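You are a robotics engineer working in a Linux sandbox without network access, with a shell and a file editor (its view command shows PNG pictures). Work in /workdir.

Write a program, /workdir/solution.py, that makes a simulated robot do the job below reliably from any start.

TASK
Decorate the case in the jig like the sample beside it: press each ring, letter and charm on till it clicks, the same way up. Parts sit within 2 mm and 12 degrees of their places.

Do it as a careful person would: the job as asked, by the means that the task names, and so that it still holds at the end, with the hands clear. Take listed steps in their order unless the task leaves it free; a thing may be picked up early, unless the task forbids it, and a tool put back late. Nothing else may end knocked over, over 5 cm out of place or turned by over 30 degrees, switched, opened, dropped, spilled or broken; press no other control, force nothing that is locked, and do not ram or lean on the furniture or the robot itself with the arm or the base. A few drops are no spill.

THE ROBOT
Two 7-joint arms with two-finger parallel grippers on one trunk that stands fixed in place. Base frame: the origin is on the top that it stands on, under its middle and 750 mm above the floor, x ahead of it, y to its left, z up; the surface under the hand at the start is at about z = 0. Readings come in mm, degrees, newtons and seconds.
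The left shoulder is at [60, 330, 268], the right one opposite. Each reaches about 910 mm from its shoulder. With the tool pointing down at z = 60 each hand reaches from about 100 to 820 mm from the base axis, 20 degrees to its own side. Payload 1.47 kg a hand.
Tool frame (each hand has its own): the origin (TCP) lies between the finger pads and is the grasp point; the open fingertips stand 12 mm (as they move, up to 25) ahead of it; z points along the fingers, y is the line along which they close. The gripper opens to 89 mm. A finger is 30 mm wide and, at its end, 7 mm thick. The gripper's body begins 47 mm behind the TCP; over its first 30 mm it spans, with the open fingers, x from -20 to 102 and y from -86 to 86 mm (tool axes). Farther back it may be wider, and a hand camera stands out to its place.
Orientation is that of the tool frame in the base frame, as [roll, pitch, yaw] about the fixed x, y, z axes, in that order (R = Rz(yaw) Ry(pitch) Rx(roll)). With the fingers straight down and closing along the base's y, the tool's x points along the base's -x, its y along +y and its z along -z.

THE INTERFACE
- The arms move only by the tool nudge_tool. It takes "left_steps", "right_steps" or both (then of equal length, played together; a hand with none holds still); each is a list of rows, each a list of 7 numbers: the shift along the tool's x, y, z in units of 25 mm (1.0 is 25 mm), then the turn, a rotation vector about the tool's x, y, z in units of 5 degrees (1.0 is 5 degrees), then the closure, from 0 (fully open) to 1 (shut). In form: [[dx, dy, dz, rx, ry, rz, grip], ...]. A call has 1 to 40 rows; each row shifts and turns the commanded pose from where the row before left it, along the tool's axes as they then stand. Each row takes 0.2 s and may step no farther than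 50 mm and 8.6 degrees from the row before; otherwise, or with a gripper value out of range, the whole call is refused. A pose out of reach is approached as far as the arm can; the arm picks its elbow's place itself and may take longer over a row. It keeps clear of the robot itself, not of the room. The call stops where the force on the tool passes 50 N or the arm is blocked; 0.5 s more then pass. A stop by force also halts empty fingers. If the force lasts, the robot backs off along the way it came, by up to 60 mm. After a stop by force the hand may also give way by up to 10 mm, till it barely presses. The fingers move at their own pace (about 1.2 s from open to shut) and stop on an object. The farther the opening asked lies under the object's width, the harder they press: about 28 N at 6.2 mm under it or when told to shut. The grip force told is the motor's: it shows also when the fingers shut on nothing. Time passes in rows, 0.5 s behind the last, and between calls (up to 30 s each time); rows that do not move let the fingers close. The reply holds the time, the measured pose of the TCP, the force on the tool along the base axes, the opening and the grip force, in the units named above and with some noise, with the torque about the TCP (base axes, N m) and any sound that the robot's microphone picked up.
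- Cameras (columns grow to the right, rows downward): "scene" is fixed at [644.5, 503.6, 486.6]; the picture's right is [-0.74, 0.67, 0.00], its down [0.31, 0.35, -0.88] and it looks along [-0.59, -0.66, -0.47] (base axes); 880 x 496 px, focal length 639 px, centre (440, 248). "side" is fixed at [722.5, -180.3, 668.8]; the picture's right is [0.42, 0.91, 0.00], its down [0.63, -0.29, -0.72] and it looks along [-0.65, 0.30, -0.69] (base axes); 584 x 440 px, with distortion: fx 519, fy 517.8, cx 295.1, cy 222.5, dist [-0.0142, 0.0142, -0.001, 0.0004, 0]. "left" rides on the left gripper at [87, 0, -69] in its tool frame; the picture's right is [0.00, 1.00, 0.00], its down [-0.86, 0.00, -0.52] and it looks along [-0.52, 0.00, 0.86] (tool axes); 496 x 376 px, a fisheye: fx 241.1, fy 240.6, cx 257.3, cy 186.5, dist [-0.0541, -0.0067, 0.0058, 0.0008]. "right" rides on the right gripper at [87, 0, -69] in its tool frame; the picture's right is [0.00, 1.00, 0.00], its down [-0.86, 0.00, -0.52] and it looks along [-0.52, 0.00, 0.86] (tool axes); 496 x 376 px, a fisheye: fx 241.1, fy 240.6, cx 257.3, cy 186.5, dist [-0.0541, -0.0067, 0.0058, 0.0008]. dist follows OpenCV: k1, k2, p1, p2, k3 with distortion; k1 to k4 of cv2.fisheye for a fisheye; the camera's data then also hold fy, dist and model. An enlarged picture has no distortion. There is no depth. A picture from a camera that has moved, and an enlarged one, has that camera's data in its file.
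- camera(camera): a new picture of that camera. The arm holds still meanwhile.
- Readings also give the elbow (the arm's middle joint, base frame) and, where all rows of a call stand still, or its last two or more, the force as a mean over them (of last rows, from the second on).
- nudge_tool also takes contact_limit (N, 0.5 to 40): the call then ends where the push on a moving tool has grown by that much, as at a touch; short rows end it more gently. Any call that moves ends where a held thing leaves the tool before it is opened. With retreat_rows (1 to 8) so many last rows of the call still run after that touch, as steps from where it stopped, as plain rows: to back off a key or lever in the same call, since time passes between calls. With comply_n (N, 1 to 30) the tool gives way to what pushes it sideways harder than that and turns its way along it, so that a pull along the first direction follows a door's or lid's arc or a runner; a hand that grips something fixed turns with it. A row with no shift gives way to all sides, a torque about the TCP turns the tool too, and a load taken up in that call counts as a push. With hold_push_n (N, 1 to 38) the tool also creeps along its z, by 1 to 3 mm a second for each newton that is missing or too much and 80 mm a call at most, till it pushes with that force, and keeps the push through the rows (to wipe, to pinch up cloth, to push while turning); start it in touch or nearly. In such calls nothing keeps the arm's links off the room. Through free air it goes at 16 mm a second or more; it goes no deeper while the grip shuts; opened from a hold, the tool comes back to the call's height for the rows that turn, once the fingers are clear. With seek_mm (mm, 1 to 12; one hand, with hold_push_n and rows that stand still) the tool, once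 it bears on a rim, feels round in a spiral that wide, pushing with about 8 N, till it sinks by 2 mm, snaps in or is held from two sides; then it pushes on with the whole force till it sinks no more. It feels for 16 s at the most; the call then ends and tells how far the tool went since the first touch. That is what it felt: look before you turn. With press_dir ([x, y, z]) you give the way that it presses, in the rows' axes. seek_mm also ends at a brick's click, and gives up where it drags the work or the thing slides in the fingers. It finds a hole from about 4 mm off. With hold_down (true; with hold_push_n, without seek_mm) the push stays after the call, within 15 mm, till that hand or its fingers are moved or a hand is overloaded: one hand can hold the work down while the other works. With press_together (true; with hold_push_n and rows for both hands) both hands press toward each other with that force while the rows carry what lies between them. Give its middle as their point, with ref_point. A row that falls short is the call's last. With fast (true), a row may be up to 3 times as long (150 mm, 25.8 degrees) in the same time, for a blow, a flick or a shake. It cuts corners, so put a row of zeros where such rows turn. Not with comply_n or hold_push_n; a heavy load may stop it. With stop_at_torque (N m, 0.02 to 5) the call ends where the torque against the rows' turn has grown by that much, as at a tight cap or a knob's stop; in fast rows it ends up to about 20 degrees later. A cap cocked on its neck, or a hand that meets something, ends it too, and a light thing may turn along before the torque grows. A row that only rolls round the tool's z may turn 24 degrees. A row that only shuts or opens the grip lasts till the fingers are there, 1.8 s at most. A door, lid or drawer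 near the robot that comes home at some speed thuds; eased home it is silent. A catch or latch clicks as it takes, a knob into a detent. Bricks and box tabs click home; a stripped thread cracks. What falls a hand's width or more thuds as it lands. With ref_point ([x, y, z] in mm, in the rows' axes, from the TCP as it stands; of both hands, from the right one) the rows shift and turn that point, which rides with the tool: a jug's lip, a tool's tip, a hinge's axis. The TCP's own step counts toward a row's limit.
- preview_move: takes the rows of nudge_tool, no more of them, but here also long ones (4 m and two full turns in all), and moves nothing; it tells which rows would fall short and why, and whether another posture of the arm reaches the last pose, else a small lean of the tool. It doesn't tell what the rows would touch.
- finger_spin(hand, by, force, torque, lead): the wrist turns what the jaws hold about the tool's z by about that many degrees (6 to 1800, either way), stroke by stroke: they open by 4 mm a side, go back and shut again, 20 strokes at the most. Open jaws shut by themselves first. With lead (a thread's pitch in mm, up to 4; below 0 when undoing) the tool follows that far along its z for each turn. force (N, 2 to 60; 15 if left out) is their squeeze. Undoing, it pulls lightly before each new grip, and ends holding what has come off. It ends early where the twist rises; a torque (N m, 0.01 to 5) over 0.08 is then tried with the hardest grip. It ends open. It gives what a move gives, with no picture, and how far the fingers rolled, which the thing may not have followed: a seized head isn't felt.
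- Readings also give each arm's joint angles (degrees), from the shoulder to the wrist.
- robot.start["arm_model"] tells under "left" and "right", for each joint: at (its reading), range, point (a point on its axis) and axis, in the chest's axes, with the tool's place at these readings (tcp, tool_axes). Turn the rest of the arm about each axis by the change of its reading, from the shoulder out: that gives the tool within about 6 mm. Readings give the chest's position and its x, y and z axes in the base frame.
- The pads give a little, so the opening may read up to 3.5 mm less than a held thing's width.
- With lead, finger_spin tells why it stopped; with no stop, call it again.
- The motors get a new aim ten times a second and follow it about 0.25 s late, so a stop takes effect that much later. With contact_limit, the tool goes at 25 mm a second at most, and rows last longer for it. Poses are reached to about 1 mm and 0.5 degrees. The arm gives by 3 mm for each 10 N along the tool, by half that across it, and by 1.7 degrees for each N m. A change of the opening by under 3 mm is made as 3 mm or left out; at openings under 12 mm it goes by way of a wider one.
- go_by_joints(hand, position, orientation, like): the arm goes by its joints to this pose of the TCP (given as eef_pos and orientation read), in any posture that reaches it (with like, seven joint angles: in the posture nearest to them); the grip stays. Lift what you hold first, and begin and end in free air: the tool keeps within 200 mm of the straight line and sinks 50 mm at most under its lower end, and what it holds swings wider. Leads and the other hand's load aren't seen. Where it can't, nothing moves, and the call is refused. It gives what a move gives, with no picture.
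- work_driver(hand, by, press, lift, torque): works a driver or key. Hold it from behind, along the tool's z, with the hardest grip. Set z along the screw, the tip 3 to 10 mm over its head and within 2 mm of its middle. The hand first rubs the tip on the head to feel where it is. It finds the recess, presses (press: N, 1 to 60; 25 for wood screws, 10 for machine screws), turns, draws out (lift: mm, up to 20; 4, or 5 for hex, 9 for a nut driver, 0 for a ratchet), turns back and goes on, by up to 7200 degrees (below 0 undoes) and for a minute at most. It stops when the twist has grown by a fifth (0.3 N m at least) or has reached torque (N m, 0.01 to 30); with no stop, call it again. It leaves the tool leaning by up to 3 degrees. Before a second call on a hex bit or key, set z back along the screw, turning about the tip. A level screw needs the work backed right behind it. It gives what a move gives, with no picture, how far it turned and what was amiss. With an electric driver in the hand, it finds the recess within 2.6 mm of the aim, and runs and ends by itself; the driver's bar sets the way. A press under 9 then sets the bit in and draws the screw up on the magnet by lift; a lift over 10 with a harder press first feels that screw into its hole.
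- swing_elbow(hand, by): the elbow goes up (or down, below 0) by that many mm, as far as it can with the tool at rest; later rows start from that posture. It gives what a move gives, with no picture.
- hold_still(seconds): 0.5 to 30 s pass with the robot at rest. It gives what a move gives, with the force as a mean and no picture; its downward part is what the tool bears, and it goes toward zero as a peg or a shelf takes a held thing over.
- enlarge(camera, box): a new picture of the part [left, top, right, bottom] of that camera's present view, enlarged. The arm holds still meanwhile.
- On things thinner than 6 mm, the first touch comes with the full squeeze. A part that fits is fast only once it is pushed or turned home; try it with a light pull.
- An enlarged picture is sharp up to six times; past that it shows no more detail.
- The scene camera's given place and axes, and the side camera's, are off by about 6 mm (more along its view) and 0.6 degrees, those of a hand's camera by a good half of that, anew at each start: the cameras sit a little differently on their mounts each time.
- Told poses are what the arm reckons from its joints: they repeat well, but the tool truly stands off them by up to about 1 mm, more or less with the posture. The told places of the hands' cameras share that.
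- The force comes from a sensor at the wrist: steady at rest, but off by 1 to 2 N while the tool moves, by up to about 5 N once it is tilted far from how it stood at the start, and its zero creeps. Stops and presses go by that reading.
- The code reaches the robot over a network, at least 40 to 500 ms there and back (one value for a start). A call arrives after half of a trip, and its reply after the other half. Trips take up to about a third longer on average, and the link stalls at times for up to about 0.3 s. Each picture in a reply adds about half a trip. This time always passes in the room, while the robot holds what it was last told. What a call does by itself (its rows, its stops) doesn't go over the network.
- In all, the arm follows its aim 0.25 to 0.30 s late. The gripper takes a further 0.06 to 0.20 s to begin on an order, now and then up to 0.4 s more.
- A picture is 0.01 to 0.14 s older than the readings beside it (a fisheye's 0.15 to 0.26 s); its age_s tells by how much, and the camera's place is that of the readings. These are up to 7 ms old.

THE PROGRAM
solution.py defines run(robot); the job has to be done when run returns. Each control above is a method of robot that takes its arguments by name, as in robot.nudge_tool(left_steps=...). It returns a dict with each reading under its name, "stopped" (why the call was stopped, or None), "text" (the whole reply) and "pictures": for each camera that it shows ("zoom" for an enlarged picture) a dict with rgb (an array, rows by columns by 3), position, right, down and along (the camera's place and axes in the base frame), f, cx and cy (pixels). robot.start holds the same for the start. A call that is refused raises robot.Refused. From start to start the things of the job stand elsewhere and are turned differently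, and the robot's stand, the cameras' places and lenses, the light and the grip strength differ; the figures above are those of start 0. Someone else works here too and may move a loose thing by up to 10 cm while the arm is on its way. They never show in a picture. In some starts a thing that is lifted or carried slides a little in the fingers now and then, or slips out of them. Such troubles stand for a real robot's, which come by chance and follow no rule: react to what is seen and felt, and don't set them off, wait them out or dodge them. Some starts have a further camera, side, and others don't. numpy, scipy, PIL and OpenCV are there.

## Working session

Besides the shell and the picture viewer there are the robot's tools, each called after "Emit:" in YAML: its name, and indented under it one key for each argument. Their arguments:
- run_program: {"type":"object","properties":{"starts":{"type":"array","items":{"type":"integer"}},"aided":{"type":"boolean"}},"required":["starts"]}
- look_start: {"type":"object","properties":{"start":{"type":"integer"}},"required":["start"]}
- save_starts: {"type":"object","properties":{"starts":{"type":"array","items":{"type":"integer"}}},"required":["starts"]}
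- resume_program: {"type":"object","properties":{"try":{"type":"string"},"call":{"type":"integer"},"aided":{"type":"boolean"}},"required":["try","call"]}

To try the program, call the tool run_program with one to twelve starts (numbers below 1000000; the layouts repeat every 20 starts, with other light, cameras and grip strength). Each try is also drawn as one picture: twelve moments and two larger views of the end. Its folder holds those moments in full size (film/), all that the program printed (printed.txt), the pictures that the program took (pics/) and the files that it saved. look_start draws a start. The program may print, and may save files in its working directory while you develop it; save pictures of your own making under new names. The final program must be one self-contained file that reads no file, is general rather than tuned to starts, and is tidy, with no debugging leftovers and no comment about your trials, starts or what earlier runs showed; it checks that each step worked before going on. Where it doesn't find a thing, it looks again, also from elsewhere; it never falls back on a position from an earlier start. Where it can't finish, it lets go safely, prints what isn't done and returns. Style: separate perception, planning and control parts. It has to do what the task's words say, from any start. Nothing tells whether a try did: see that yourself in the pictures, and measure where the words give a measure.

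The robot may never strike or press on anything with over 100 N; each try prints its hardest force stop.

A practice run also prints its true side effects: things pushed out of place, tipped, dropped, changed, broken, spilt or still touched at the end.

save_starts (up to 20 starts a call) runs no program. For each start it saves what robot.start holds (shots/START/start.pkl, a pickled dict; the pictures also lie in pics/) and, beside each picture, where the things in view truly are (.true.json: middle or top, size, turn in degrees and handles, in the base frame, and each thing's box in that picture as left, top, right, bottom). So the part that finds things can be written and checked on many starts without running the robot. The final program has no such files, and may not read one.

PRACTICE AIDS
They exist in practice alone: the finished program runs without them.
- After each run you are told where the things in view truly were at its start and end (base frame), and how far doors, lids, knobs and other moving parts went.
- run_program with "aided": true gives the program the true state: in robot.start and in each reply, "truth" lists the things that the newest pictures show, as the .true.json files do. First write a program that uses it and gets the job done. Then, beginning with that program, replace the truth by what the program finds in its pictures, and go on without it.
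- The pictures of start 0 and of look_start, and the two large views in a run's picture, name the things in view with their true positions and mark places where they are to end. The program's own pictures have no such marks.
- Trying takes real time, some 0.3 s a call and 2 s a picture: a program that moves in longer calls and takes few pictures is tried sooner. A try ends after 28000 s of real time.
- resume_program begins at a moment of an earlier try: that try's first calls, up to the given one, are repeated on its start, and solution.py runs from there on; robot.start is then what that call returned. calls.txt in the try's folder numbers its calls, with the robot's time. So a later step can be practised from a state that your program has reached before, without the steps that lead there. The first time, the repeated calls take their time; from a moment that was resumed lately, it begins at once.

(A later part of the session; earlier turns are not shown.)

View /workdir/pics/hands_b.png

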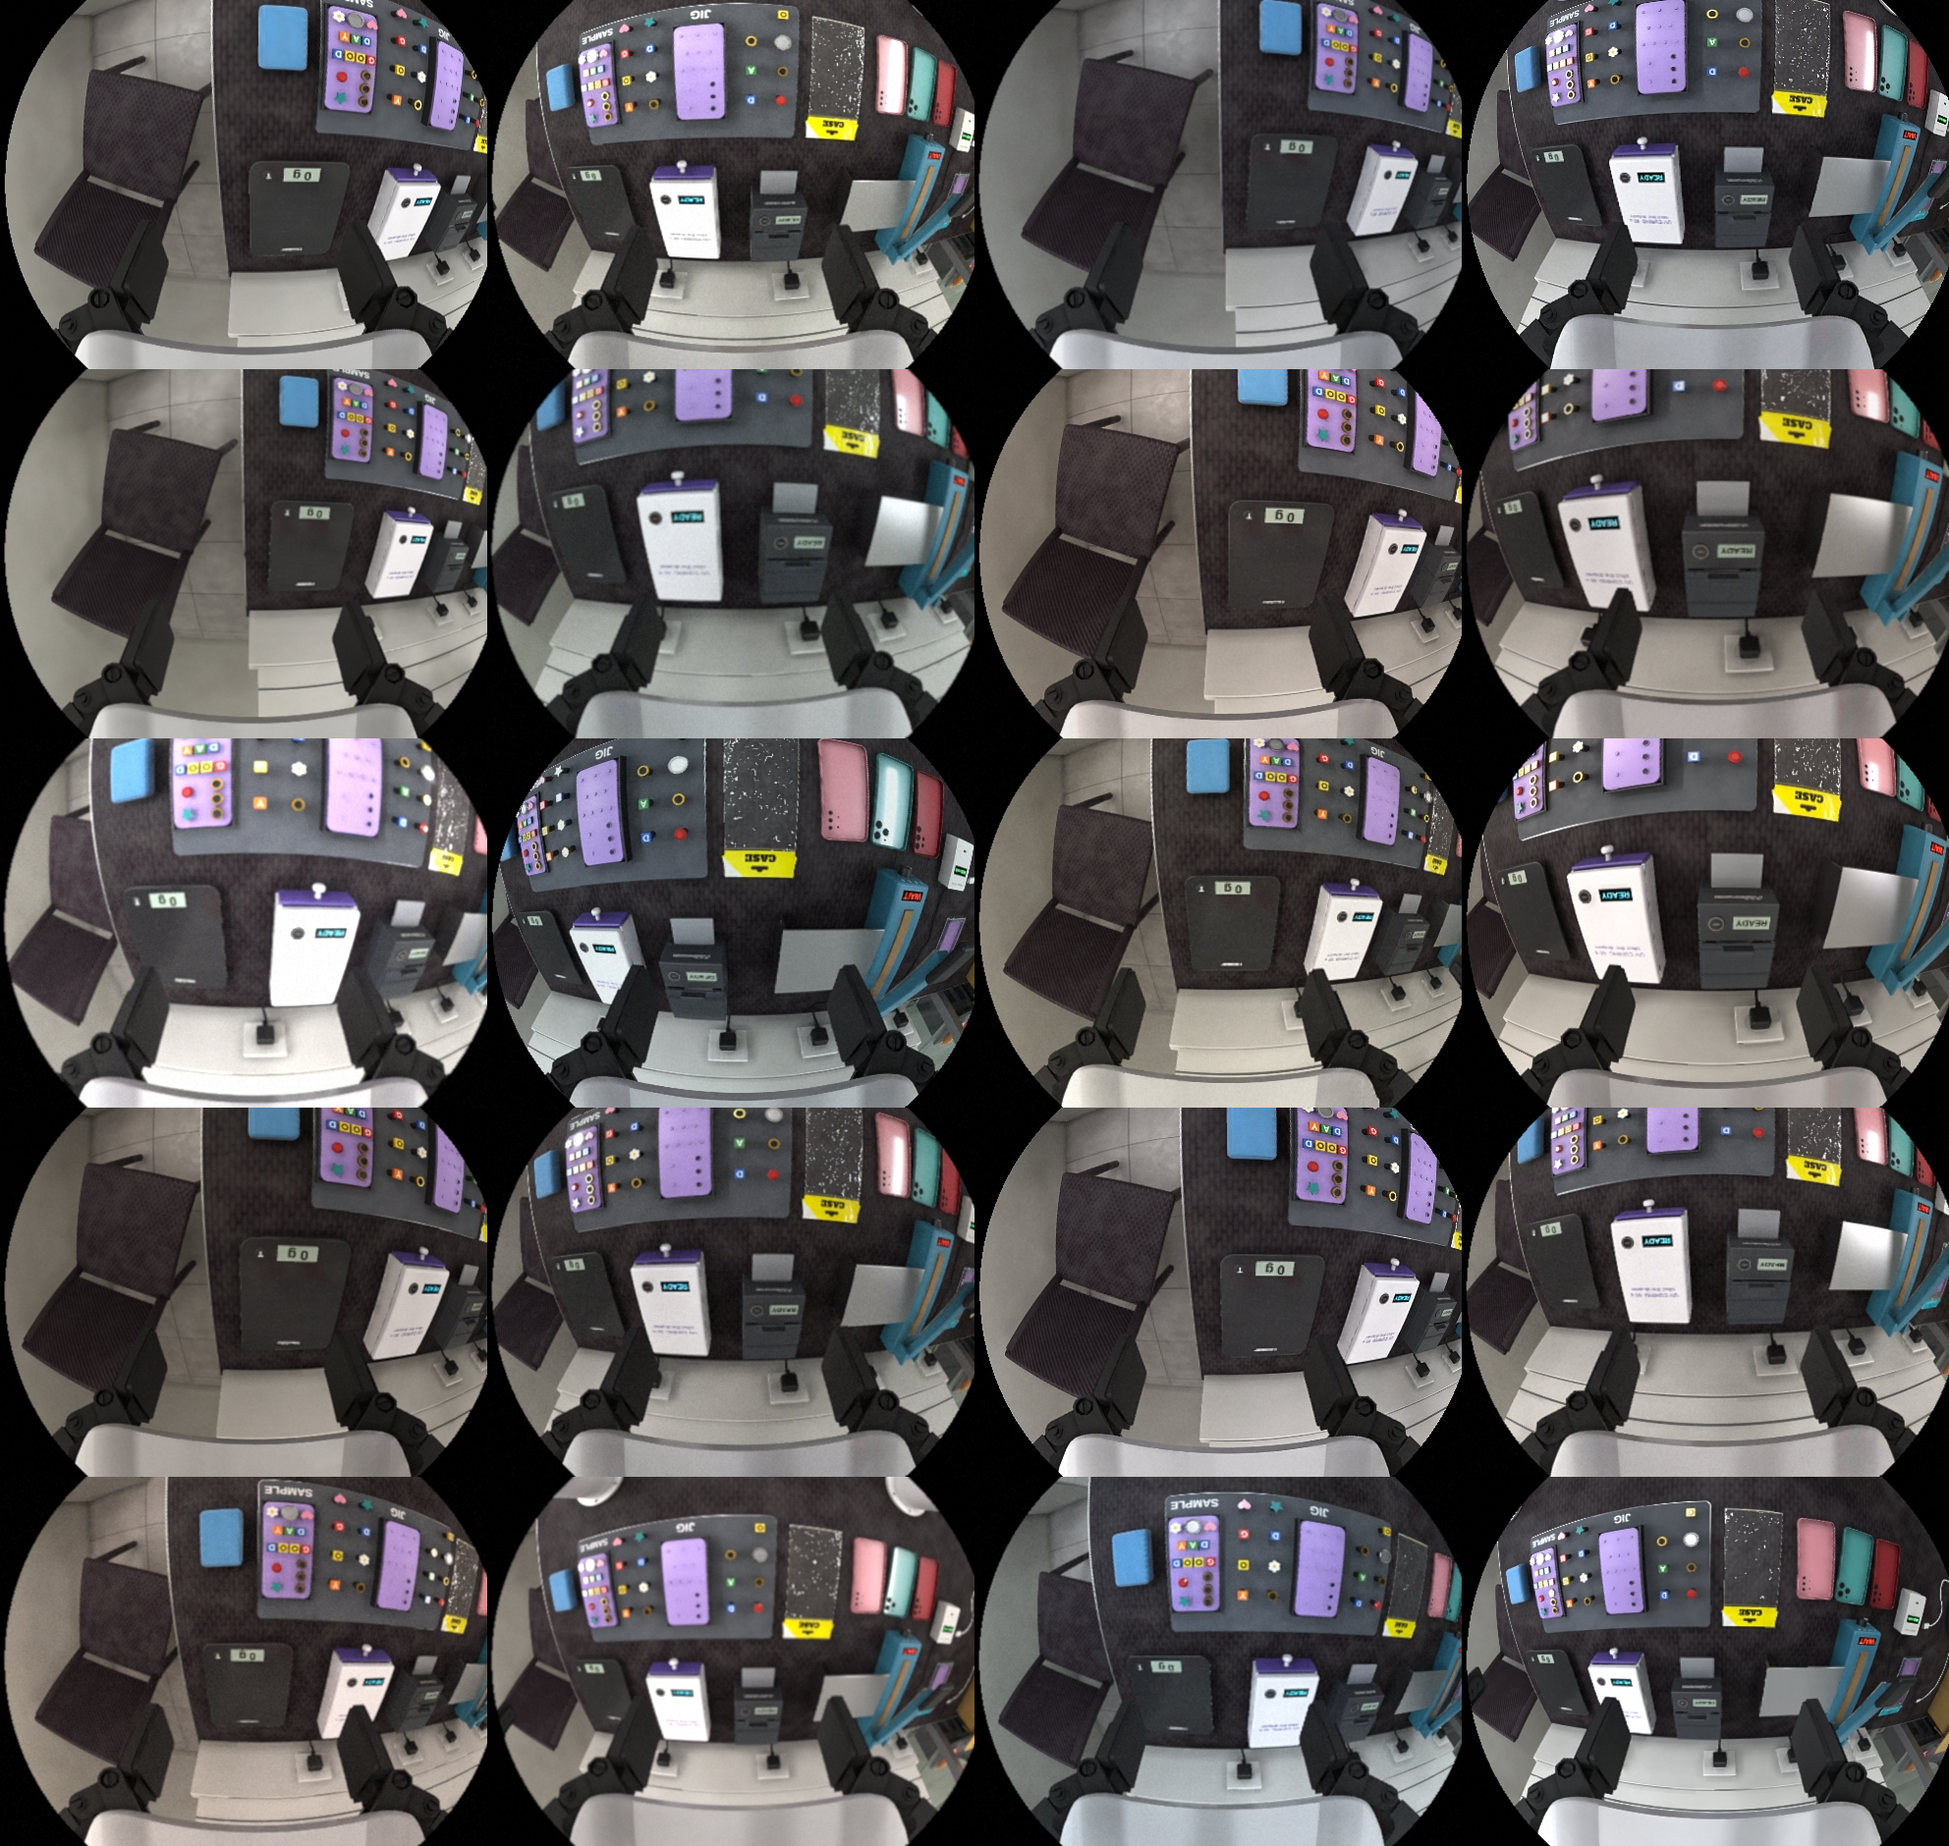

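```bash
cd /workdir; cat shots/2/pics/000_scene.true.json | head -c 2500; echo; python3 -c "
import pickle,json,glob
for s in range(0,20):
    j=json.load(open(f'shots/{s}/pics/000_scene.true.json'))['things']
    print(s, sorted(set(str(t.get('yaw')) for t in j)), j[0], j[-1]['name'])
"
```

```text
{"time_s": 0.0, "things": [{"name": "lens ring", "centre": [321.0, -55.0, 29.0], "size": [18.0, 18.0, 6.0], "yaw": -90.0, "tilt": 0, "foot_top_z": [26.0, 32.0], "box": [512, 311, 526, 322]}, {"name": "lens ring", "centre": [271.0, -105.0, 29.0], "size": [18.0, 18.0, 6.0], "yaw": -90.0, "tilt": 0, "foot_top_z": [26.0, 32.0], "box": [459, 313, 473, 323]}, {"name": "lens ring", "centre": [371.0, -269.0, 29.0], "size": [18.0, 18.0, 6.0], "yaw": -90.0, "tilt": 0, "foot_top_z": [26.0, 32.0], "box": [432, 400, 449, 415]}, {"name": "star charm", "centre": [222.0, -269.0, 30.0], "size": [21.0, 20.0, 8.0], "yaw": -90.0, "tilt": 0, "foot_top_z": [26.0, 34.0], "box": [338, 348, 356, 360]}, {"name": "gem charm", "centre": [371.0, -55.0, 30.0], "size": [17.0, 17.0, 8.0], "yaw": -90.0, "tilt": 0, "foot_top_z": [26.0, 34.0], "box": [544, 324, 558, 335]}, {"name": "red letter tile", "centre": [271.0, -317.0, 30.0], "size": [15.0, 15.0, 8.0], "yaw": -90.0, "tilt": 0, "foot_top_z": [26.0, 34.0], "box": [335, 382, 354, 397]}, {"name": "yellow letter tile", "centre": [221.0, -55.0, 30.0], "size": [15.0, 15.0, 8.0], "yaw": -90.0, "tilt": 0, "foot_top_z": [26.0, 34.0], "box": [454, 287, 469, 297]}, {"name": "yellow letter tile", "centre": [321.0, -317.0, 30.0], "size": [15.0, 15.0, 8.0], "yaw": -90.0, "tilt": 0, "foot_top_z": [26.0, 34.0], "box": [366, 400, 385, 417]}, {"name": "blue letter tile", "centre": [371.0, -105.0, 30.0], "size": [15.0, 15.0, 8.0], "yaw": -90.0, "tilt": 0, "foot_top_z": [26.0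, 34.0], "box": [520, 338, 537, 351]}, {"name": "blue letter tile", "centre": [271.0, -269.0, 30.0], "size": [15.0, 15.0, 8.0], "yaw": -90.0, "tilt": 0, "foot_top_z": [26.0, 34.0], "box": [367, 364, 385, 378]}, {"name": "green letter tile", "centre": [321.0, -105.0, 30.0], "size": [15.0, 15.0, 8.0], "yaw": -90.0, "tilt": 0, "foot_top_z": [26.0, 34.0], "box": [488, 324, 504, 337]}, {"name": "orange letter tile", "centre": [371.0, -317.0, 30.0], "size": [15.0, 15.0, 8.0], "yaw": -90.0, "tilt": 0, "foot_top_z": [26.0, 34.0], "box": [400, 420, 419, 438]}, {"name": "heart charm", "centre": [220.0, -317.0, 30.0], "size": [19.0, 17.0, 8.0], "yaw": -90.0, "tilt": 0, "foot_top_z": [26.0, 34.0], "box": [310, 366, 325, 378]}, {"name": "finger ring holder", "centre": [271.0, -55.0, 30.0], "size": [27.0, 27.0, 8.0], "yaw": -90.0, "tilt": 0, "foot_top_z": [26.0, 34.0], "box": [479, 296, 499, 311]}, {"name": "flower charm", "centre": [321.0, -269.0, 30.0], "size": [17.0, 19.0, 8.0], "yaw": -90.0, "
0 ['-90.0'] {'name': 'lens ring', 'centre': [321.0, 145.0, 29.0], 'size': [18.0, 18.0, 6.0], 'yaw': -90.0, 'tilt': 0, 'foot_top_z': [26.0, 32.0], 'box': [433, 410, 450, 426]} sample case
1 ['-90.0'] {'name': 'lens ring', 'centre': [321.0, 95.0, 29.0], 'size': [18.0, 18.0, 6.0], 'yaw': -90.0, 'tilt': 0, 'foot_top_z': [26.0, 32.0], 'box': [579, 312, 594, 321]} sample case
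2 ['-90.0', 'None'] {'name': 'lens ring', 'centre': [321.0, -55.0, 29.0], 'size': [18.0, 18.0, 6.0], 'yaw': -90.0, 'tilt': 0, 'foot_top_z': [26.0, 32.0], 'box': [512, 311, 526, 322]} parcel scale tare button
3 ['-90.0', 'None'] {'name': 'lens ring', 'centre': [271.0, -5.0, 29.0], 'size': [18.0, 18.0, 6.0], 'yaw': -90.0, 'tilt': 0, 'foot_top_z': [26.0, 32.0], 'box': [540, 349, 554, 358]} print key
4 ['-90.0', 'None'] {'name': 'lens ring', 'centre': [271.0, -5.0, 29.0], 'size': [18.0, 18.0, 6.0], 'yaw': -90.0, 'tilt': 0, 'foot_top_z': [26.0, 32.0], 'box': [362, 418, 380, 432]} print key
5 ['-90.0'] {'name': 'lens ring', 'centre': [321.0, 95.0, 29.0], 'size': [18.0, 18.0, 6.0], 'yaw': -90.0, 'tilt': 0, 'foot_top_z': [26.0, 32.0], 'box': [313, 420, 333, 437]} sample case
6 ['-90.0', 'None'] {'name': 'lens ring', 'centre': [271.0, -5.0, 29.0], 'size': [18.0, 18.0, 6.0], 'yaw': -90.0, 'tilt': 0, 'foot_top_z': [26.0, 32.0], 'box': [589, 345, 602, 353]} parcel scale tare button
7 ['-90.0', 'None'] {'name': 'lens ring', 'centre': [271.0, -5.0, 29.0], 'size': [18.0, 18.0, 6.0], 'yaw': -90.0, 'tilt': 0, 'foot_top_z': [26.0, 32.0], 'box': [514, 339, 527, 347]} print key
8 ['-90.0', 'None'] {'name': 'lens ring', 'centre': [321.0, 95.0, 29.0], 'size': [18.0, 18.0, 6.0], 'yaw': -90.0, 'tilt': 0, 'foot_top_z': [26.0, 32.0], 'box': [319, 400, 338, 415]} print key
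9 ['-90.0', 'None'] {'name': 'lens ring', 'centre': [321.0, 145.0, 29.0], 'size': [18.0, 18.0, 6.0], 'yaw': -90.0, 'tilt': 0, 'foot_top_z': [26.0, 32.0], 'box': [353, 432, 372, 447]} print key
10 ['-90.0', 'None'] {'name': 'lens ring', 'centre': [321.0, -5.0, 29.0], 'size': [18.0, 18.0, 6.0], 'yaw': -90.0, 'tilt': 0, 'foot_top_z': [26.0, 32.0], 'box': [280, 421, 299, 437]} parcel scale tare button
11 ['-90.0', 'None'] {'name': 'lens ring', 'centre': [271.0, -5.0, 29.0], 'size': [18.0, 18.0, 6.0], 'yaw': -90.0, 'tilt': 0, 'foot_top_z': [26.0, 32.0], 'box': [496, 300, 508, 309]} print key
12 ['-90.0', 'None'] {'name': 'lens ring', 'centre': [271.0, -5.0, 29.0], 'size': [18.0, 18.0, 6.0], 'yaw': -90.0, 'tilt': 0, 'foot_top_z': [26.0, 32.0], 'box': [591, 323, 604, 332]} print key
13 ['-90.0', 'None'] {'name': 'lens ring', 'centre': [271.0, -5.0, 29.0], 'size': [18.0, 18.0, 6.0], 'yaw': -90.0, 'tilt': 0, 'foot_top_z': [26.0, 32.0], 'box': [557, 339, 570, 347]} print key
14 ['-90.0', 'None'] {'name': 'lens ring', 'centre': [321.0, 145.0, 29.0], 'size': [18.0, 18.0, 6.0], 'yaw': -90.0, 'tilt': 0, 'foot_top_z': [26.0, 32.0], 'box': [588, 324, 602, 334]} curing lamp start key
15 ['-90.0', 'None'] {'name': 'lens ring', 'centre': [271.0, -5.0, 29.0], 'size': [18.0, 18.0, 6.0], 'yaw': -90.0, 'tilt': 0, 'foot_top_z': [26.0, 32.0], 'box': [473, 335, 486, 344]} print key
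16 ['-90.0', 'None'] {'name': 'lens ring', 'centre': [271.0, -5.0, 29.0], 'size': [18.0, 18.0, 6.0], 'yaw': -90.0, 'tilt': 0, 'foot_top_z': [26.0, 32.0], 'box': [475, 314, 486, 322]} parcel scale tare button
17 ['-90.0', 'None'] {'name': 'lens ring', 'centre': [271.0, 45.0, 29.0], 'size': [18.0, 18.0, 6.0], 'yaw': -90.0, 'tilt': 0, 'foot_top_z': [26.0, 32.0], 'box': [459, 412, 477, 426]} print key
18 ['-90.0'] {'name': 'lens ring', 'centre': [321.0, -5.0, 29.0], 'size': [18.0, 18.0, 6.0], 'yaw': -90.0, 'tilt': 0, 'foot_top_z': [26.0, 32.0], 'box': [520, 319, 533, 329]} sample case
19 ['-90.0'] {'name': 'lens ring', 'centre': [321.0, 145.0, 29.0], 'size': [18.0, 18.0, 6.0], 'yaw': -90.0, 'tilt': 0, 'foot_top_z': [26.0, 32.0], 'box': [343, 405, 362, 419]} sample case
```

Emit:
look_start:
  start: 2

```text
time: 0.0
left_eef_pos: [386.3, -68.1, 366.9]
left_orientation: [-180.0, 0.1, -179.9]
left_contact_force: [0.0, 0.0, 0.0]
left_moment: [0.0, 0.0, 0.0]
left_grip_width: 88.8
left_grip_force: 0.0
left_joint angles: [48.3, 8.0, 2.7, 84.4, -0.4, 87.5, -129.0]
left_elbow: [120.0, 258.8, 551.0]
right_eef_pos: [439.6, -465.8, 284.3]
right_orientation: [180.0, 0.0, 180.0]
right_contact_force: [0.0, 0.0, 0.0]
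right_moment: [0.0, 0.0, 0.0]
right_grip_width: 88.8
right_grip_force: 0.1
right_joint angles: [-64.6, -19.2, 39.2, 122.4, 12.6, 73.1, 149.3]
right_elbow: [65.1, -262.9, 558.1]
chest position: [-0.2, -0.0, 268.0]
chest axes: [[1.0, 0.0, 0.0], [0.0, 1.0, 0.0], [0.0, 0.0, 1.0]]
pictures: runs/002_start2/pics/000_scene.png, runs/002_start2/pics/000_right.png, runs/002_start2/pics/000_left.png, runs/002_start2/pics/000_side.png
```

View /workdir/runs/002_start2/pics/000_scene.png

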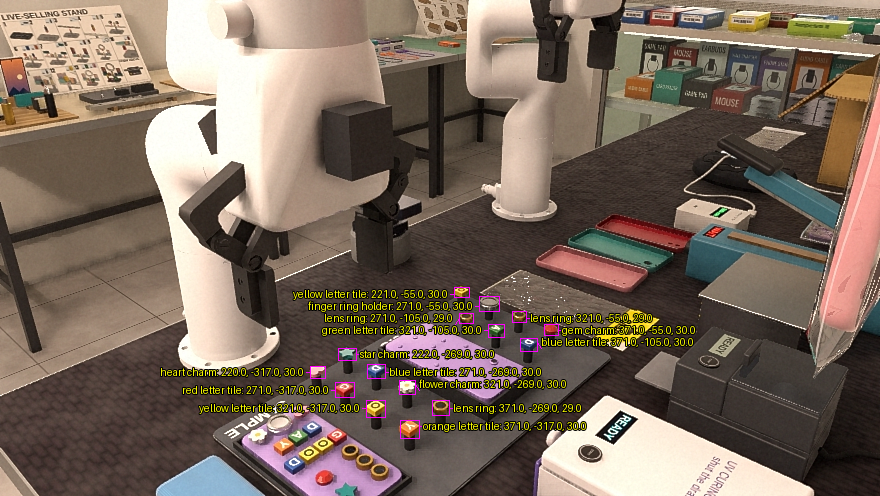

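```bash
cd /workdir; python3 -c "
import pickle,json,glob
for s in range(0,20):
    T={}
    for f in glob.glob(f'shots/{s}/pics/*.true.json'):
        for t in json.load(open(f))['things']:
            T[(t['name'],tuple(t.get('centre',t.get('top',[]))))]=t
    h=[t for t in T.values() if t['name']=='finger ring holder'][0]['centre']
    print(s,h,'; '.join(f\"{t['name'].split()[0][:3]} {t['centre'][0]-h[0]:.0f},{t['centre'][1]-h[1]:.0f}\" for t in sorted(T.values(),key=lambda t:(t['name'],t.get('centre'))) if 'yaw' in t))
print(set(k[0] for k in T))
"
```

```text
0 [271.0, 145.0, 30.0] blu 0,-214; blu 100,-50; fin 0,0; flo 50,-214; gem 100,0; gre 50,-50; hea -51,-262; len 0,-50; len 50,0; len 100,-214; ora 100,-262; red 0,-262; sam 50,-340; sta -49,-214; yel -50,0; yel 50,-262
1 [271.0, 95.0, 30.0] blu 0,-214; blu 100,-50; fin 0,0; flo 50,-214; gem 100,0; gre 50,-50; hea -51,-262; len 0,-50; len 50,0; len 100,-214; ora 100,-262; red 0,-262; sam 50,-340; sta -49,-214; yel -50,0; yel 50,-262
2 [271.0, -55.0, 30.0] blu 0,-214; blu 100,-50; fin 0,0; flo 50,-214; gem 100,0; gre 50,-50; hea -51,-262; len 0,-50; len 50,0; len 100,-214; ora 100,-262; red 0,-262; sta -49,-214; yel -50,0; yel 50,-262
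3 [221.0, -5.0, 30.0] blu 0,-214; blu 100,-50; fin 0,0; flo 50,-214; gem 100,0; gre 50,-50; hea -51,-262; len 0,-50; len 50,0; len 100,-214; ora 100,-262; red 0,-262; sta -49,-214; yel -50,0; yel 50,-262
4 [221.0, -5.0, 30.0] blu 0,-214; blu 100,-50; fin 0,0; flo 50,-214; gem 100,0; gre 50,-50; hea -51,-262; len 0,-50; len 50,0; len 100,-214; ora 100,-262; red 0,-262; sta -49,-214; yel -50,0; yel 50,-262
5 [271.0, 95.0, 30.0] blu 0,-214; blu 100,-50; fin 0,0; flo 50,-214; gem 100,0; gre 50,-50; hea -51,-262; len 0,-50; len 50,0; len 100,-214; ora 100,-262; red 0,-262; sam 50,-340; sta -49,-214; yel -50,0; yel 50,-262
6 [221.0, -5.0, 30.0] blu 0,-214; blu 100,-50; fin 0,0; flo 50,-214; gem 100,0; gre 50,-50; hea -51,-262; len 0,-50; len 50,0; len 100,-214; ora 100,-262; red 0,-262; sta -49,-214; yel -50,0; yel 50,-262
7 [221.0, -5.0, 30.0] blu 0,-214; blu 100,-50; fin 0,0; flo 50,-214; gem 100,0; gre 50,-50; hea -51,-262; len 0,-50; len 50,0; len 100,-214; ora 100,-262; red 0,-262; sta -49,-214; yel -50,0; yel 50,-262
8 [271.0, 95.0, 30.0] blu 0,-214; blu 100,-50; fin 0,0; flo 50,-214; gem 100,0; gre 50,-50; hea -51,-262; len 0,-50; len 50,0; len 100,-214; ora 100,-262; red 0,-262; sta -49,-214; yel -50,0; yel 50,-262
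9 [271.0, 145.0, 30.0] blu 0,-214; blu 100,-50; fin 0,0; flo 50,-214; gem 100,0; gre 50,-50; hea -51,-262; len 0,-50; len 50,0; len 100,-214; ora 100,-262; red 0,-262; sta -49,-214; yel -50,0; yel 50,-262
10 [271.0, -5.0, 30.0] blu 0,-214; blu 100,-50; fin 0,0; flo 50,-214; gem 100,0; gre 50,-50; hea -51,-262; len 0,-50; len 50,0; len 100,-214; ora 100,-262; red 0,-262; sta -49,-214; yel -50,0; yel 50,-262
11 [221.0, -5.0, 30.0] blu 0,-214; blu 100,-50; fin 0,0; flo 50,-214; gem 100,0; gre 50,-50; hea -51,-262; len 0,-50; len 50,0; len 100,-214; ora 100,-262; red 0,-262; sta -49,-214; yel -50,0; yel 50,-262
12 [221.0, -5.0, 30.0] blu 0,-214; blu 100,-50; fin 0,0; flo 50,-214; gem 100,0; gre 50,-50; hea -51,-262; len 0,-50; len 50,0; len 100,-214; ora 100,-262; red 0,-262; sta -49,-214; yel -50,0; yel 50,-262
13 [221.0, -5.0, 30.0] blu 0,-214; blu 100,-50; fin 0,0; flo 50,-214; gem 100,0; gre 50,-50; hea -51,-262; len 0,-50; len 50,0; len 100,-214; ora 100,-262; red 0,-262; sta -49,-214; yel -50,0; yel 50,-262
14 [271.0, 145.0, 30.0] blu 0,-214; blu 100,-50; fin 0,0; flo 50,-214; gem 100,0; gre 50,-50; hea -51,-262; len 0,-50; len 50,0; len 100,-214; ora 100,-262; red 0,-262; sta -49,-214; yel -50,0; yel 50,-262
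15 [221.0, -5.0, 30.0] blu 0,-214; blu 100,-50; fin 0,0; flo 50,-214; gem 100,0; gre 50,-50; hea -51,-262; len 0,-50; len 50,0; len 100,-214; ora 100,-262; red 0,-262; sta -49,-214; yel -50,0; yel 50,-262
16 [221.0, -5.0, 30.0] blu 0,-214; blu 100,-50; fin 0,0; flo 50,-214; gem 100,0; gre 50,-50; hea -51,-262; len 0,-50; len 50,0; len 100,-214; ora 100,-262; red 0,-262; sta -49,-214; yel -50,0; yel 50,-262
17 [221.0, 45.0, 30.0] blu 0,-214; blu 100,-50; fin 0,0; flo 50,-214; gem 100,0; gre 50,-50; hea -51,-262; len 0,-50; len 50,0; len 100,-214; ora 100,-262; red 0,-262; sta -49,-214; yel -50,0; yel 50,-262
18 [271.0, -5.0, 30.0] blu 0,-214; blu 100,-50; fin 0,0; flo 50,-214; gem 100,0; gre 50,-50; hea -51,-262; len 0,-50; len 50,0; len 100,-214; ora 100,-262; red 0,-262; sam 50,-340; sta -49,-214; yel -50,0; yel 50,-262
19 [271.0, 145.0, 30.0] blu 0,-214; blu 100,-50; fin 0,0; flo 50,-214; gem 100,0; gre 50,-50; hea -51,-262; len 0,-50; len 50,0; len 100,-214; ora 100,-262; red 0,-262; sam 50,-340; sta -49,-214; yel -50,0; yel 50,-262
{'gem charm', 'green letter tile', 'star charm', 'blue letter tile', 'lens ring', 'sample case', 'yellow letter tile', 'heart charm', 'flower charm', 'finger ring holder', 'red letter tile', 'orange letter tile'}
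```

```bash
cd /workdir; mkdir -p dev; cat > dev/base.py <<'EOF'
import time, pickle
import numpy as np
import cv2
from scipy.spatial.transform import Rotation as Rot

DOWN = np.diag([-1.0, 1.0, -1.0])

def rpy(o): return Rot.from_euler('xyz', o, degrees=True).as_matrix()
def rz(a): return Rot.from_euler('z', a, degrees=True).as_matrix()
def ry(a): return Rot.from_euler('y', a, degrees=True).as_matrix()
def rx(a): return Rot.from_euler('x', a, degrees=True).as_matrix()

class Bot:
    def __init__(s, robot):
        s.r = robot; s.last = robot.start; s.grip = {'left':0.0,'right':0.0}; s.n=0
    def pose(s, h):
        return np.array(s.last[h+'_eef_pos'], float), rpy(s.last[h+'_orientation'])
    def rows(s, h, p, R, step=40.0, turn=7.5, grip=None, p0=None, R0=None):
        if p0 is None: p0, R0 = s.pose(h)
        p = np.array(p, float)
        rv = Rot.from_matrix(R0.T @ R).as_rotvec()
        n = max(1, int(np.ceil(np.linalg.norm(p-p0)/step)), int(np.ceil(np.degrees(np.linalg.norm(rv))/turn)))
        g = s.grip[h] if grip is None else grip
        out = []
        for i in range(n):
            Ri = R0 @ Rot.from_rotvec(rv*i/n).as_matrix()
            out.append([*(Ri.T @ (p-p0)/n/25), *(np.degrees(rv)/n/5), g])
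        return [[float(v) for v in r] for r in out]
    def nudge(s, h, rows, tag='', **kw):
        t=time.time()
        s.last = s.r.nudge_tool(**{h+'_steps': rows}, **kw)
        s.grip[h]=rows[-1][6]
        s.show(h, tag+f' [{time.time()-t:.1f}s real]')
        return s.last
    def show(s,h,tag):
        L=s.last
        print(tag,h,'t',L['time'],L[h+'_eef_pos'],L[h+'_orientation'],'F',L[h+'_contact_force'],'M',L[h+'_moment'],'w',L[h+'_grip_width'],L[h+'_grip_force'],'stop',L['stopped'],{k:v for k,v in L.items() if not k.startswith(('left','right','chest','time','text','pictures','stopped','truth'))}, list(L.get('pictures',{})))
    def move(s, h, p, R, tag='', step=40.0, grip=None, **kw):
        return s.nudge(h, s.rows(h,p,R,step=step,grip=grip), tag, **kw)
    def keep(s, name, rep):
        pickle.dump({k:v for k,v in rep.items()}, open(name+'.pkl','wb'))
EOF
cat > dev/e1.py <<'EOF'

def run(robot):
    b = Bot(robot)
    b.move('left', [300, 300, 300], DOWN, 'park')
    print(b.last['text'])
    Rl = DOWN @ ry(31.2)
    def look(h, xy, z, name, boxes=((157,111,357,262),)):
        cam = np.array([xy[0], xy[1], z])
        p = cam - Rl @ np.array([87,0,-69.])
        b.move(h, p, Rl, name)
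        t=time.time(); rep = robot.camera(camera=h); print('cam',time.time()-t, list(rep['pictures']))
        b.keep(name+'_w', rep)
        for i,box in enumerate(boxes):
            t=time.time(); rep = robot.enlarge(camera=h, box=list(box)); print('enl',time.time()-t, rep['text'], {k:(v if k!='rgb' else v.shape) for k,v in rep['pictures']['zoom'].items()})
            b.keep(name+f'_z{i}', rep)
    look('right', (321,-195), 200, 'sample', ((157,61,357,312),(207,61,307,186),(207,186,307,311)))
    look('right', (321,13), 200, 'jig', ((157,61,357,312),(207,61,307,186),(207,186,307,311)))
    look('right', (296,-93), 200, 'supR', ((157,61,357,312),))
    b.move('right', [300, -300, 300], DOWN, 'park')
    look('left', (296,120), 200, 'supL', ((157,61,357,312),))
    rep=robot.enlarge(camera='scene', box=[280,300,440,420]); b.keep('scene_jig',rep)
    rep=robot.enlarge(camera='scene', box=[370,350,530,460]); b.keep('scene_parts',rep)
    rep=robot.enlarge(camera='scene', box=[200,250,360,340]); b.keep('scene_sample',rep)
EOF
cat dev/base.py dev/e1.py > solution.py
```

```text
(no output)
```

Emit:
run_program:
  starts: [0]
  aided: true

```text
start 0: the program ran to its end; ended at 15 s after 21 calls; force stops 0; side effects: none; picture: runs/003_start0/film.png
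truly, at the start (base frame, mm): lens ring middle [321.0, 145.0, 29.0], turned -90.0 degrees; lens ring middle [271.0, 95.0, 29.0], turned -90.0 degrees; lens ring middle [371.0, -69.0, 29.0], turned -90.0 degrees; star charm middle [222.0, -69.0, 30.0], turned -90.0 degrees; gem charm middle [371.0, 145.0, 30.0], turned -90.0 degrees; red letter tile middle [271.0, -117.0, 30.0], turned -90.0 degrees; yellow letter tile middle [221.0, 145.0, 30.0], turned -90.0 degrees; yellow letter tile middle [321.0, -117.0, 30.0], turned -90.0 degrees; blue letter tile middle [371.0, 95.0, 30.0], turned -90.0 degrees; blue letter tile middle [271.0, -69.0, 30.0], turned -90.0 degrees; green letter tile middle [321.0, 95.0, 30.0], turned -90.0 degrees; orange letter tile middle [371.0, -117.0, 30.0], turned -90.0 degrees; heart charm middle [220.0, -117.0, 30.0], turned -90.0 degrees; finger ring holder middle [271.0, 145.0, 30.0], turned -90.0 degrees; flower charm middle [321.0, -69.0, 30.0], turned -90.0 degrees; sample case middle [321.0, -195.0, 15.0], turned -90.0 degrees
truly, at the end (base frame, mm): lens ring middle [321.0, 145.0, 29.0], turned -90.0 degrees; lens ring middle [271.0, 95.0, 29.0], turned -90.0 degrees; lens ring middle [371.0, -69.0, 29.0], turned -90.0 degrees; star charm middle [222.0, -69.0, 30.0], turned -90.0 degrees; gem charm middle [371.0, 145.0, 30.0], turned -90.0 degrees; red letter tile middle [271.0, -117.0, 30.0], turned -90.0 degrees; yellow letter tile middle [221.0, 145.0, 30.0], turned -90.0 degrees; yellow letter tile middle [321.0, -117.0, 30.0], turned -90.0 degrees; blue letter tile middle [371.0, 95.0, 30.0], turned -90.0 degrees; blue letter tile middle [271.0, -69.0, 30.0], turned -90.0 degrees; green letter tile middle [321.0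, 95.0, 30.0], turned -90.0 degrees; orange letter tile middle [371.0, -117.0, 30.0], turned -90.0 degrees; heart charm middle [220.0, -117.0, 30.0], turned -90.0 degrees; finger ring holder middle [271.0, 145.0, 30.0], turned -90.0 degrees; flower charm middle [321.0, -69.0, 30.0], turned -90.0 degrees; studded case middle [321.0, 12.0, 27.0], turned -90.0 degrees
 -194.1,  198.4]), 'right': array([-0.002 ,  1.    , -0.0024]), 'down': array([ 1.   ,  0.002, -0.003]), 'along': array([-0.003 , -0.0024, -1.    ]), 'f': 834.5, 'cx': 249.0, 'cy': 1.8, 'age_s': 0.234, 'rgb': (496, 496, 3)}
jig [2.0s real] right t 6.7 [358.5, 13.9, 95.8] [-179.6, -31.2, 179.8] F [-0.5, 0.3, 0.0] M [-0.02, -0.07, 0.02] w 89.0 0.1 stop None {} []
cam 0.7047080993652344 ['right']
enl 0.6045386791229248 1.61 times; it has an f, cx and cy of its own {'position': array([320.4,  14.8, 199.1]), 'right': array([-0.0027,  1.    , -0.0034]), 'down': array([ 1.    ,  0.0027, -0.0024]), 'along': array([-0.0024, -0.0034, -1.    ]), 'f': 387.9, 'cx': 248.5, 'cy': 247.8, 'age_s': 0.244, 'rgb': (496, 496, 3)}
enl 0.5638818740844727 3.45 times; it has an f, cx and cy of its own {'position': array([320.2,  14.4, 199.2]), 'right': array([-0.0023,  1.    , -0.0028]), 'down': array([ 1.    ,  0.0023, -0.0024]), 'along': array([-0.0024, -0.0028, -1.    ]), 'f': 832.1, 'cx': 249.0, 'cy': 497.8, 'age_s': 0.247, 'rgb': (496, 496, 3)}
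enl 0.4600095748901367 3.46 times; it has an f, cx and cy of its own {'position': array([320.3,  14.3, 199.2]), 'right': array([-0.0022,  1.    , -0.0026]), 'down': array([ 1.    ,  0.0021, -0.0023]), 'along': array([-0.0023, -0.0026, -1.    ]), 'f': 834.5, 'cx': 249.0, 'cy': 1.8, 'age_s': 0.231, 'rgb': (496, 496, 3)}
supR [1.4s real] right t 8.7 [335.0, -93.8, 96.0] [179.7, -30.9, -179.9] F [-0.4, 1.1, 0.4] M [-0.14, -0.08, 0.09] w 89.0 0.0 stop None {} []
cam 0.5745816230773926 ['right']
enl 0.6013908386230469 1.61 times; it has an f, cx and cy of its own {'position': array([296.4, -93.5, 198.7]), 'right': array([-0.0021,  1.    ,  0.0035]), 'down': array([1.    , 0.0021, 0.0022]), 'along': array([ 0.0022,  0.0035, -1.    ]), 'f': 387.9, 'cx': 248.5, 'cy': 247.8, 'age_s': 0.224, 'rgb': (496, 496, 3)}
park [2.3s real] right t 11.2 [301.3, -300.3, 298.5] [179.7, -0.3, 180.0] F [-0.3, 0.3, -0.3] M [-0.04, -0.03, -0.01] w 89.0 0.0 stop None {} []
supL [2.4s real] left t 14.0 [334.4, 120.7, 95.6] [180.0, -30.9, -179.7] F [-0.4, 0.0, -0.4] M [0.01, -0.01, -0.01] w 89.0 0.1 stop None {} []
cam 0.7462868690490723 ['left']
enl 0.7617354393005371 1.61 times; it has an f, cx and cy of its own {'position': array([295.4, 122. , 198.9]), 'right': array([-7.9e-03,  1.0e+00, -4.0e-04]), 'down': array([1.    , 0.0079, 0.0024]), 'along': array([ 2.4e-03, -4.0e-04, -1.0e+00]), 'f': 387.9, 'cx': 248.5, 'cy': 247.8, 'age_s': 0.184, 'rgb': (496, 496, 3)}
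```

```bash
cd /workdir; ls -R runs/003_start0 | head -120; head -c 3500 runs/003_start0/printed.txt; cat runs/003_start0/calls.txt | cut -c1-200
```

```text
runs/003_start0:
calls.txt
film
film.png
jig_w.pkl
jig_z0.pkl
jig_z1.pkl
jig_z2.pkl
pics
printed.txt
sample_w.pkl
sample_z0.pkl
sample_z1.pkl
sample_z2.pkl
scene_jig.pkl
scene_parts.pkl
scene_sample.pkl
solution.py
supL_w.pkl
supL_z0.pkl
supR_w.pkl
supR_z0.pkl

runs/003_start0/film:
00_0s.png
01_0s.png
02_7s.png
03_7s.png
04_7s.png
05_7s.png
06_14s.png
07_14s.png
08_14s.png
09_14s.png
10_15s.png
11_15s.png

runs/003_start0/pics:
000_left.json
000_left.png
000_right.json
000_right.png
000_scene.json
000_scene.png
000_side.json
000_side.png
003_right.json
003_right.png
004_zoom.json
004_zoom.png
005_zoom.json
005_zoom.png
006_zoom.json
006_zoom.png
009_right.json
009_right.png
010_zoom.json
010_zoom.png
011_zoom.json
011_zoom.png
012_zoom.json
012_zoom.png
014_right.json
014_right.png
015_zoom.json
015_zoom.png
019_left.json
019_left.png
020_zoom.json
020_zoom.png
021_zoom.json
021_zoom.png
022_zoom.json
022_zoom.png
023_zoom.json
023_zoom.png
park [1.9s real] left t 2.2 [300.2, 299.5, 300.4] [180.0, 0.0, 179.9] F [0.0, -0.2, -0.3] M [0.03, -0.02, 0.0] w 89.0 0.1 stop None {} []
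time: 2.2
left_eef_pos: [300.2, 299.5, 300.4]
left_orientation: [180.0, 0.0, 179.9]
left_contact_force: [0.0, -0.2, -0.3]
left_moment: [0.03, -0.02, 0.0]
left_grip_width: 89.0
left_grip_force: 0.1
left_joint angles: [50.7, -56.1, -26.7, 142.1, -21.9, 90.9, -145.4]
left_elbow: [-59.0, 513.1, 470.0]
right_eef_pos: [358.5, -157.0, 338.0]
right_orientation: [180.0, -0.1, 180.0]
right_contact_force: [0.0, 0.2, -0.1]
right_moment: [-0.02, 0.0, 0.0]
right_grip_width: 89.0
right_grip_force: 0.1
right_joint angles: [59.2, -28.4, -22.2, 123.4, -10.4, 83.5, -139.4]
right_elbow: [28.0, -423.0, 549.2]
left joints allow a turn about the tool's z of: [100.0, -360.0]
chest position: [0.2, -0.2, 268.1]
chest axes: [[1.0, 0.0, 0.0], [0.0, 1.0, 0.0], [0.0, 0.0, 1.0]]
sample [1.7s real] right t 4.2 [359.8, -195.2, 95.6] [-179.9, -31.3, 179.9] F [-0.7, 0.4, 0.8] M [-0.06, -0.12, 0.05] w 89.0 0.0 stop None {} []
cam 0.7236528396606445 ['right']
enl 0.7303340435028076 1.61 times; it has an f, cx and cy of its own {'position': array([ 321.6, -194.3,  198.3]), 'right': array([-0.0018,  1.    , -0.0025]), 'down': array([ 1.    ,  0.0018, -0.0035]), 'along': array([-0.0035, -0.0025, -1.    ]), 'f': 387.9, 'cx': 248.5, 'cy': 247.8, 'age_s': 0.223, 'rgb': (496, 496, 3)}
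enl 0.6976974010467529 3.45 times; it has an f, cx and cy of its own {'position': array([ 321.5, -194.2,  198.4]), 'right': array([-0.002 ,  1.    , -0.0026]), 'down': array([ 1.   ,  0.002, -0.003]), 'along': array([-0.003 , -0.0026, -1.    ]), 'f': 832.1, 'cx': 249.0, 'cy': 497.8, 'age_s': 0.24, 'rgb': (496, 496, 3)}
enl 0.8568613529205322 3.46 times; it has an f, cx and cy of its own {'position': array([ 321.2, -194.1,  198.4]), 'right': array([-0.002 ,  1.    , -0.0024]), 'down': array([ 1.   ,  0.002, -0.003]), 'along': array([-0.003 , -0.0024, -1.    ]), 'f': 834.5, 'cx': 249.0, 'cy': 1.8, 'age_s': 0.234, 'rgb': (496, 496, 3)}
jig [2.0s real] right t 6.7 [358.5, 13.9, 95.8] [-179.6, -31.2, 179.8] F [-0.5, 0.3, 0.0] M [-0.02, -0.07, 0.02] w 89.0 0.1 stop None {} []
cam 0.7047080993652344 ['right']
enl 0.6045386791229248 1.61 times; it has an f, cx and cy of its own {'position': array([320.4,  14.8, 199.1]), 'right': array([-0.0027,  1.    , -0.0034]), 'down': array([ 1.    ,  0.0027, -0.0024]), 'along': array([-0.0024, -0.0034, -1.    ]), 'f': 387.9, 'cx': 248.5, 'cy': 247.8, 'age_s': 0.244, 'rgb': (496, 496, 3)}
enl 0.5638818740844727 3.45 times; it has an f, cx and cy of its own {'position': array([320.2,  14.4, 199.2]), 'right': array([-0.0023,  1.    , -0.0028]), 'down': array([ 1.    ,  0.0023, -0.0024]), 'along': array([-0.0024, -0.0028, -1.    ]), 'f': 832.1, 'cx': 249.0, 'cy': 497.8, 'age_s': 0.247, 'rgb': (496, 496, 3)}
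enl 0.4600095748901367 3.46 times; it has an f, cx and cy of its own {'position': array([320.3,  14.3, 199.2]), 'right': array([-0.0022,  1.    , -0.0026]), 'down': array([ 1.    ,  0.0021, -0.0023]), 'along': array([-0.0023, -0.0026, -1.    ]), 'f': 834.5, 'cx': 249.0, 'cy': 1.8, 'age_s': 0.231, 'rgb': (496, 496, 3)}
supR [1.4s real] right t 8.7 [335.0, -93.8, 96.0] [179.7, -30.9, -179.9] F [-0.4, 1.1, 0.4] M [-0.14, -0.08, 0.09] w 89.0 0.0 stop None {} []
cam 0.5745816230773926 ['right']
enl 0.6013908386230469 1.61 times; it has an f, cx and cy of its own {'position': array([296.4, -93.5, 198.7]), 'right': array([-0.0021,  1.    ,  1 2.2 s nudge_tool
2 4.2 s nudge_tool
3 4.3 s camera
4 4.5 s enlarge
5 4.6 s enlarge
6 4.8 s enlarge
7 6.7 s nudge_tool
8 6.8 s camera
9 6.9 s enlarge
10 7.1 s enlarge
11 7.2 s enlarge
12 8.7 s nudge_tool
13 8.8 s camera
14 8.9 s enlarge
15 11.2 s nudge_tool
16 14.0 s nudge_tool
17 14.1 s camera
18 14.3 s enlarge
19 14.4 s enlarge
20 14.6 s enlarge
21 14.8 s enlarge
```

View /workdir/runs/003_start0/film.png

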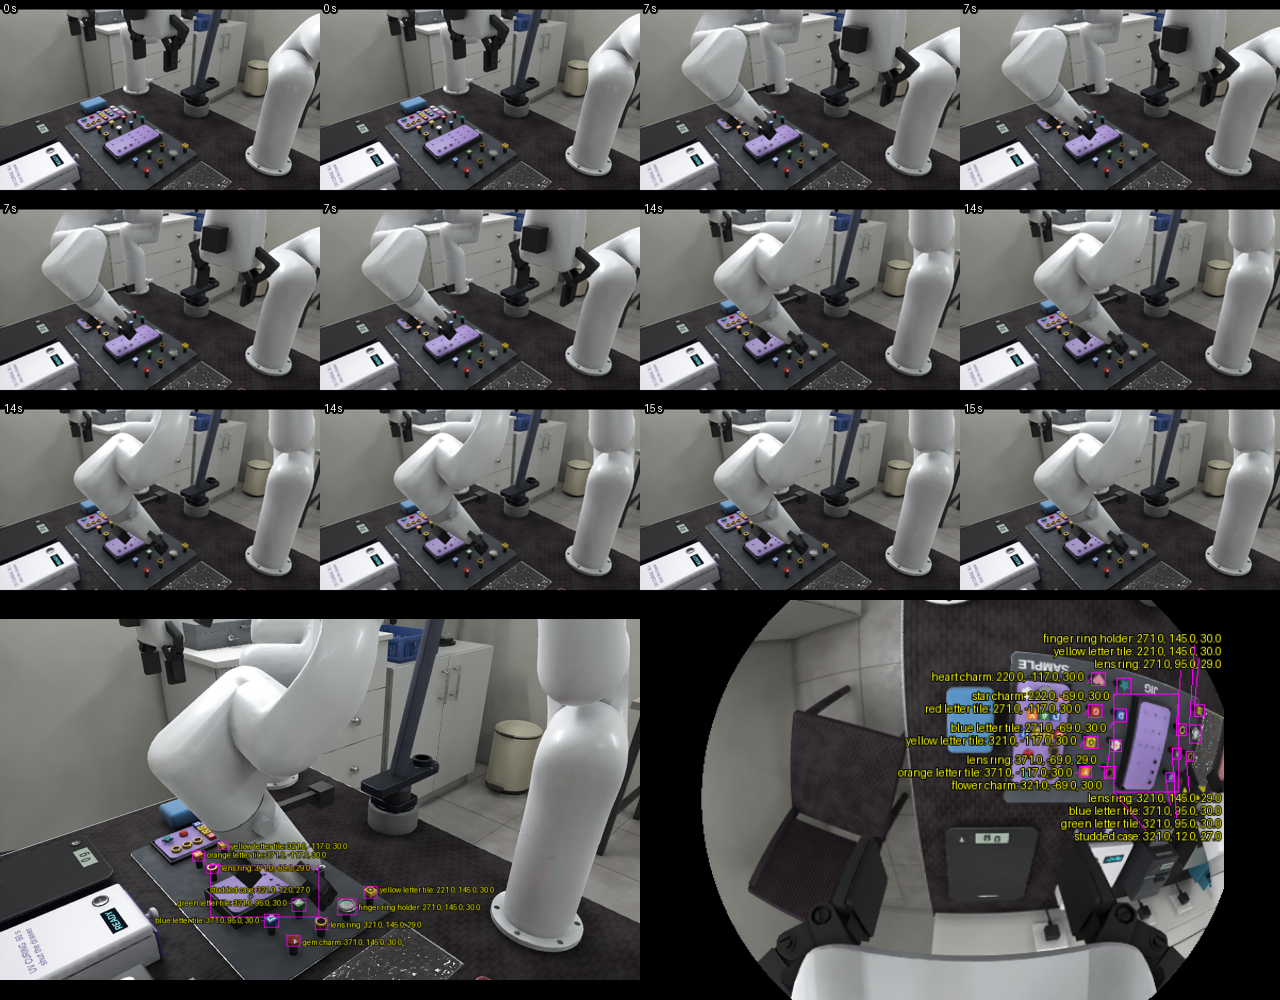

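```bash
cd /workdir; cat > dev/mont.py <<'EOF'
import sys
from PIL import Image
def mont(files,out,cols,scale=1.0):
    ims=[Image.open(f).convert('RGB') for f in files]
    w=max(i.width for i in ims); h=max(i.height for i in ims)
    rows=(len(ims)+cols-1)//cols
    W=Image.new('RGB',(w*cols,h*rows))
    for k,i in enumerate(ims): W.paste(i,(w*(k%cols),h*(k//cols)))
    if scale!=1: W=W.resize((int(W.width*scale),int(W.height*scale)),Image.LANCZOS)
    W.save(out)
if __name__=='__main__':
    mont(sys.argv[4:],sys.argv[1],int(sys.argv[2]),float(sys.argv[3]))
EOF
P=runs/003_start0/pics; python3 dev/mont.py pics/m1.png 2 1.5 $P/005_zoom.png $P/011_zoom.png $P/006_zoom.png $P/012_zoom.png; python3 dev/mont.py pics/m2.png 3 1 $P/015_zoom.png $P/020_zoom.png $P/009_right.png;  python3 dev/mont.py pics/m3.png 2 1 $P/021_zoom.png $P/022_zoom.png $P/023_zoom.png; python3 -c "
import pickle
for n in ['jig_z0','supL_z0','sample_z0']:
    d=pickle.load(open(f'/workdir/runs/003_start0/{n}.pkl','rb')); print(d.keys()); print([t for t in d['truth'] if 'case' in t['name']])
"
```

```text
dict_keys(['stopped', 'text', '1.61 times; it has an f, cx and cy of its own', 'truth', 'pictures'])
[{'name': 'studded case', 'centre': [321.0, 12.0, 27.0], 'size': [80.0, 164.0, 13.0], 'yaw': -90.0, 'tilt': 0, 'foot_top_z': [20.0, 33.0]}]
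dict_keys(['stopped', 'text', '1.61 times; it has an f, cx and cy of its own', 'truth', 'pictures'])
[{'name': 'studded case', 'centre': [321.0, 12.0, 27.0], 'size': [80.0, 164.0, 13.0], 'yaw': -90.0, 'tilt': 0, 'foot_top_z': [20.0, 33.0]}]
dict_keys(['stopped', 'text', '1.61 times; it has an f, cx and cy of its own', 'truth', 'pictures'])
[{'name': 'sample case', 'centre': [321.0, -195.0, 15.0], 'size': [80.0, 164.0, 18.0], 'yaw': -90.0, 'tilt': 0, 'foot_top_z': [6.0, 24.0]}]
```

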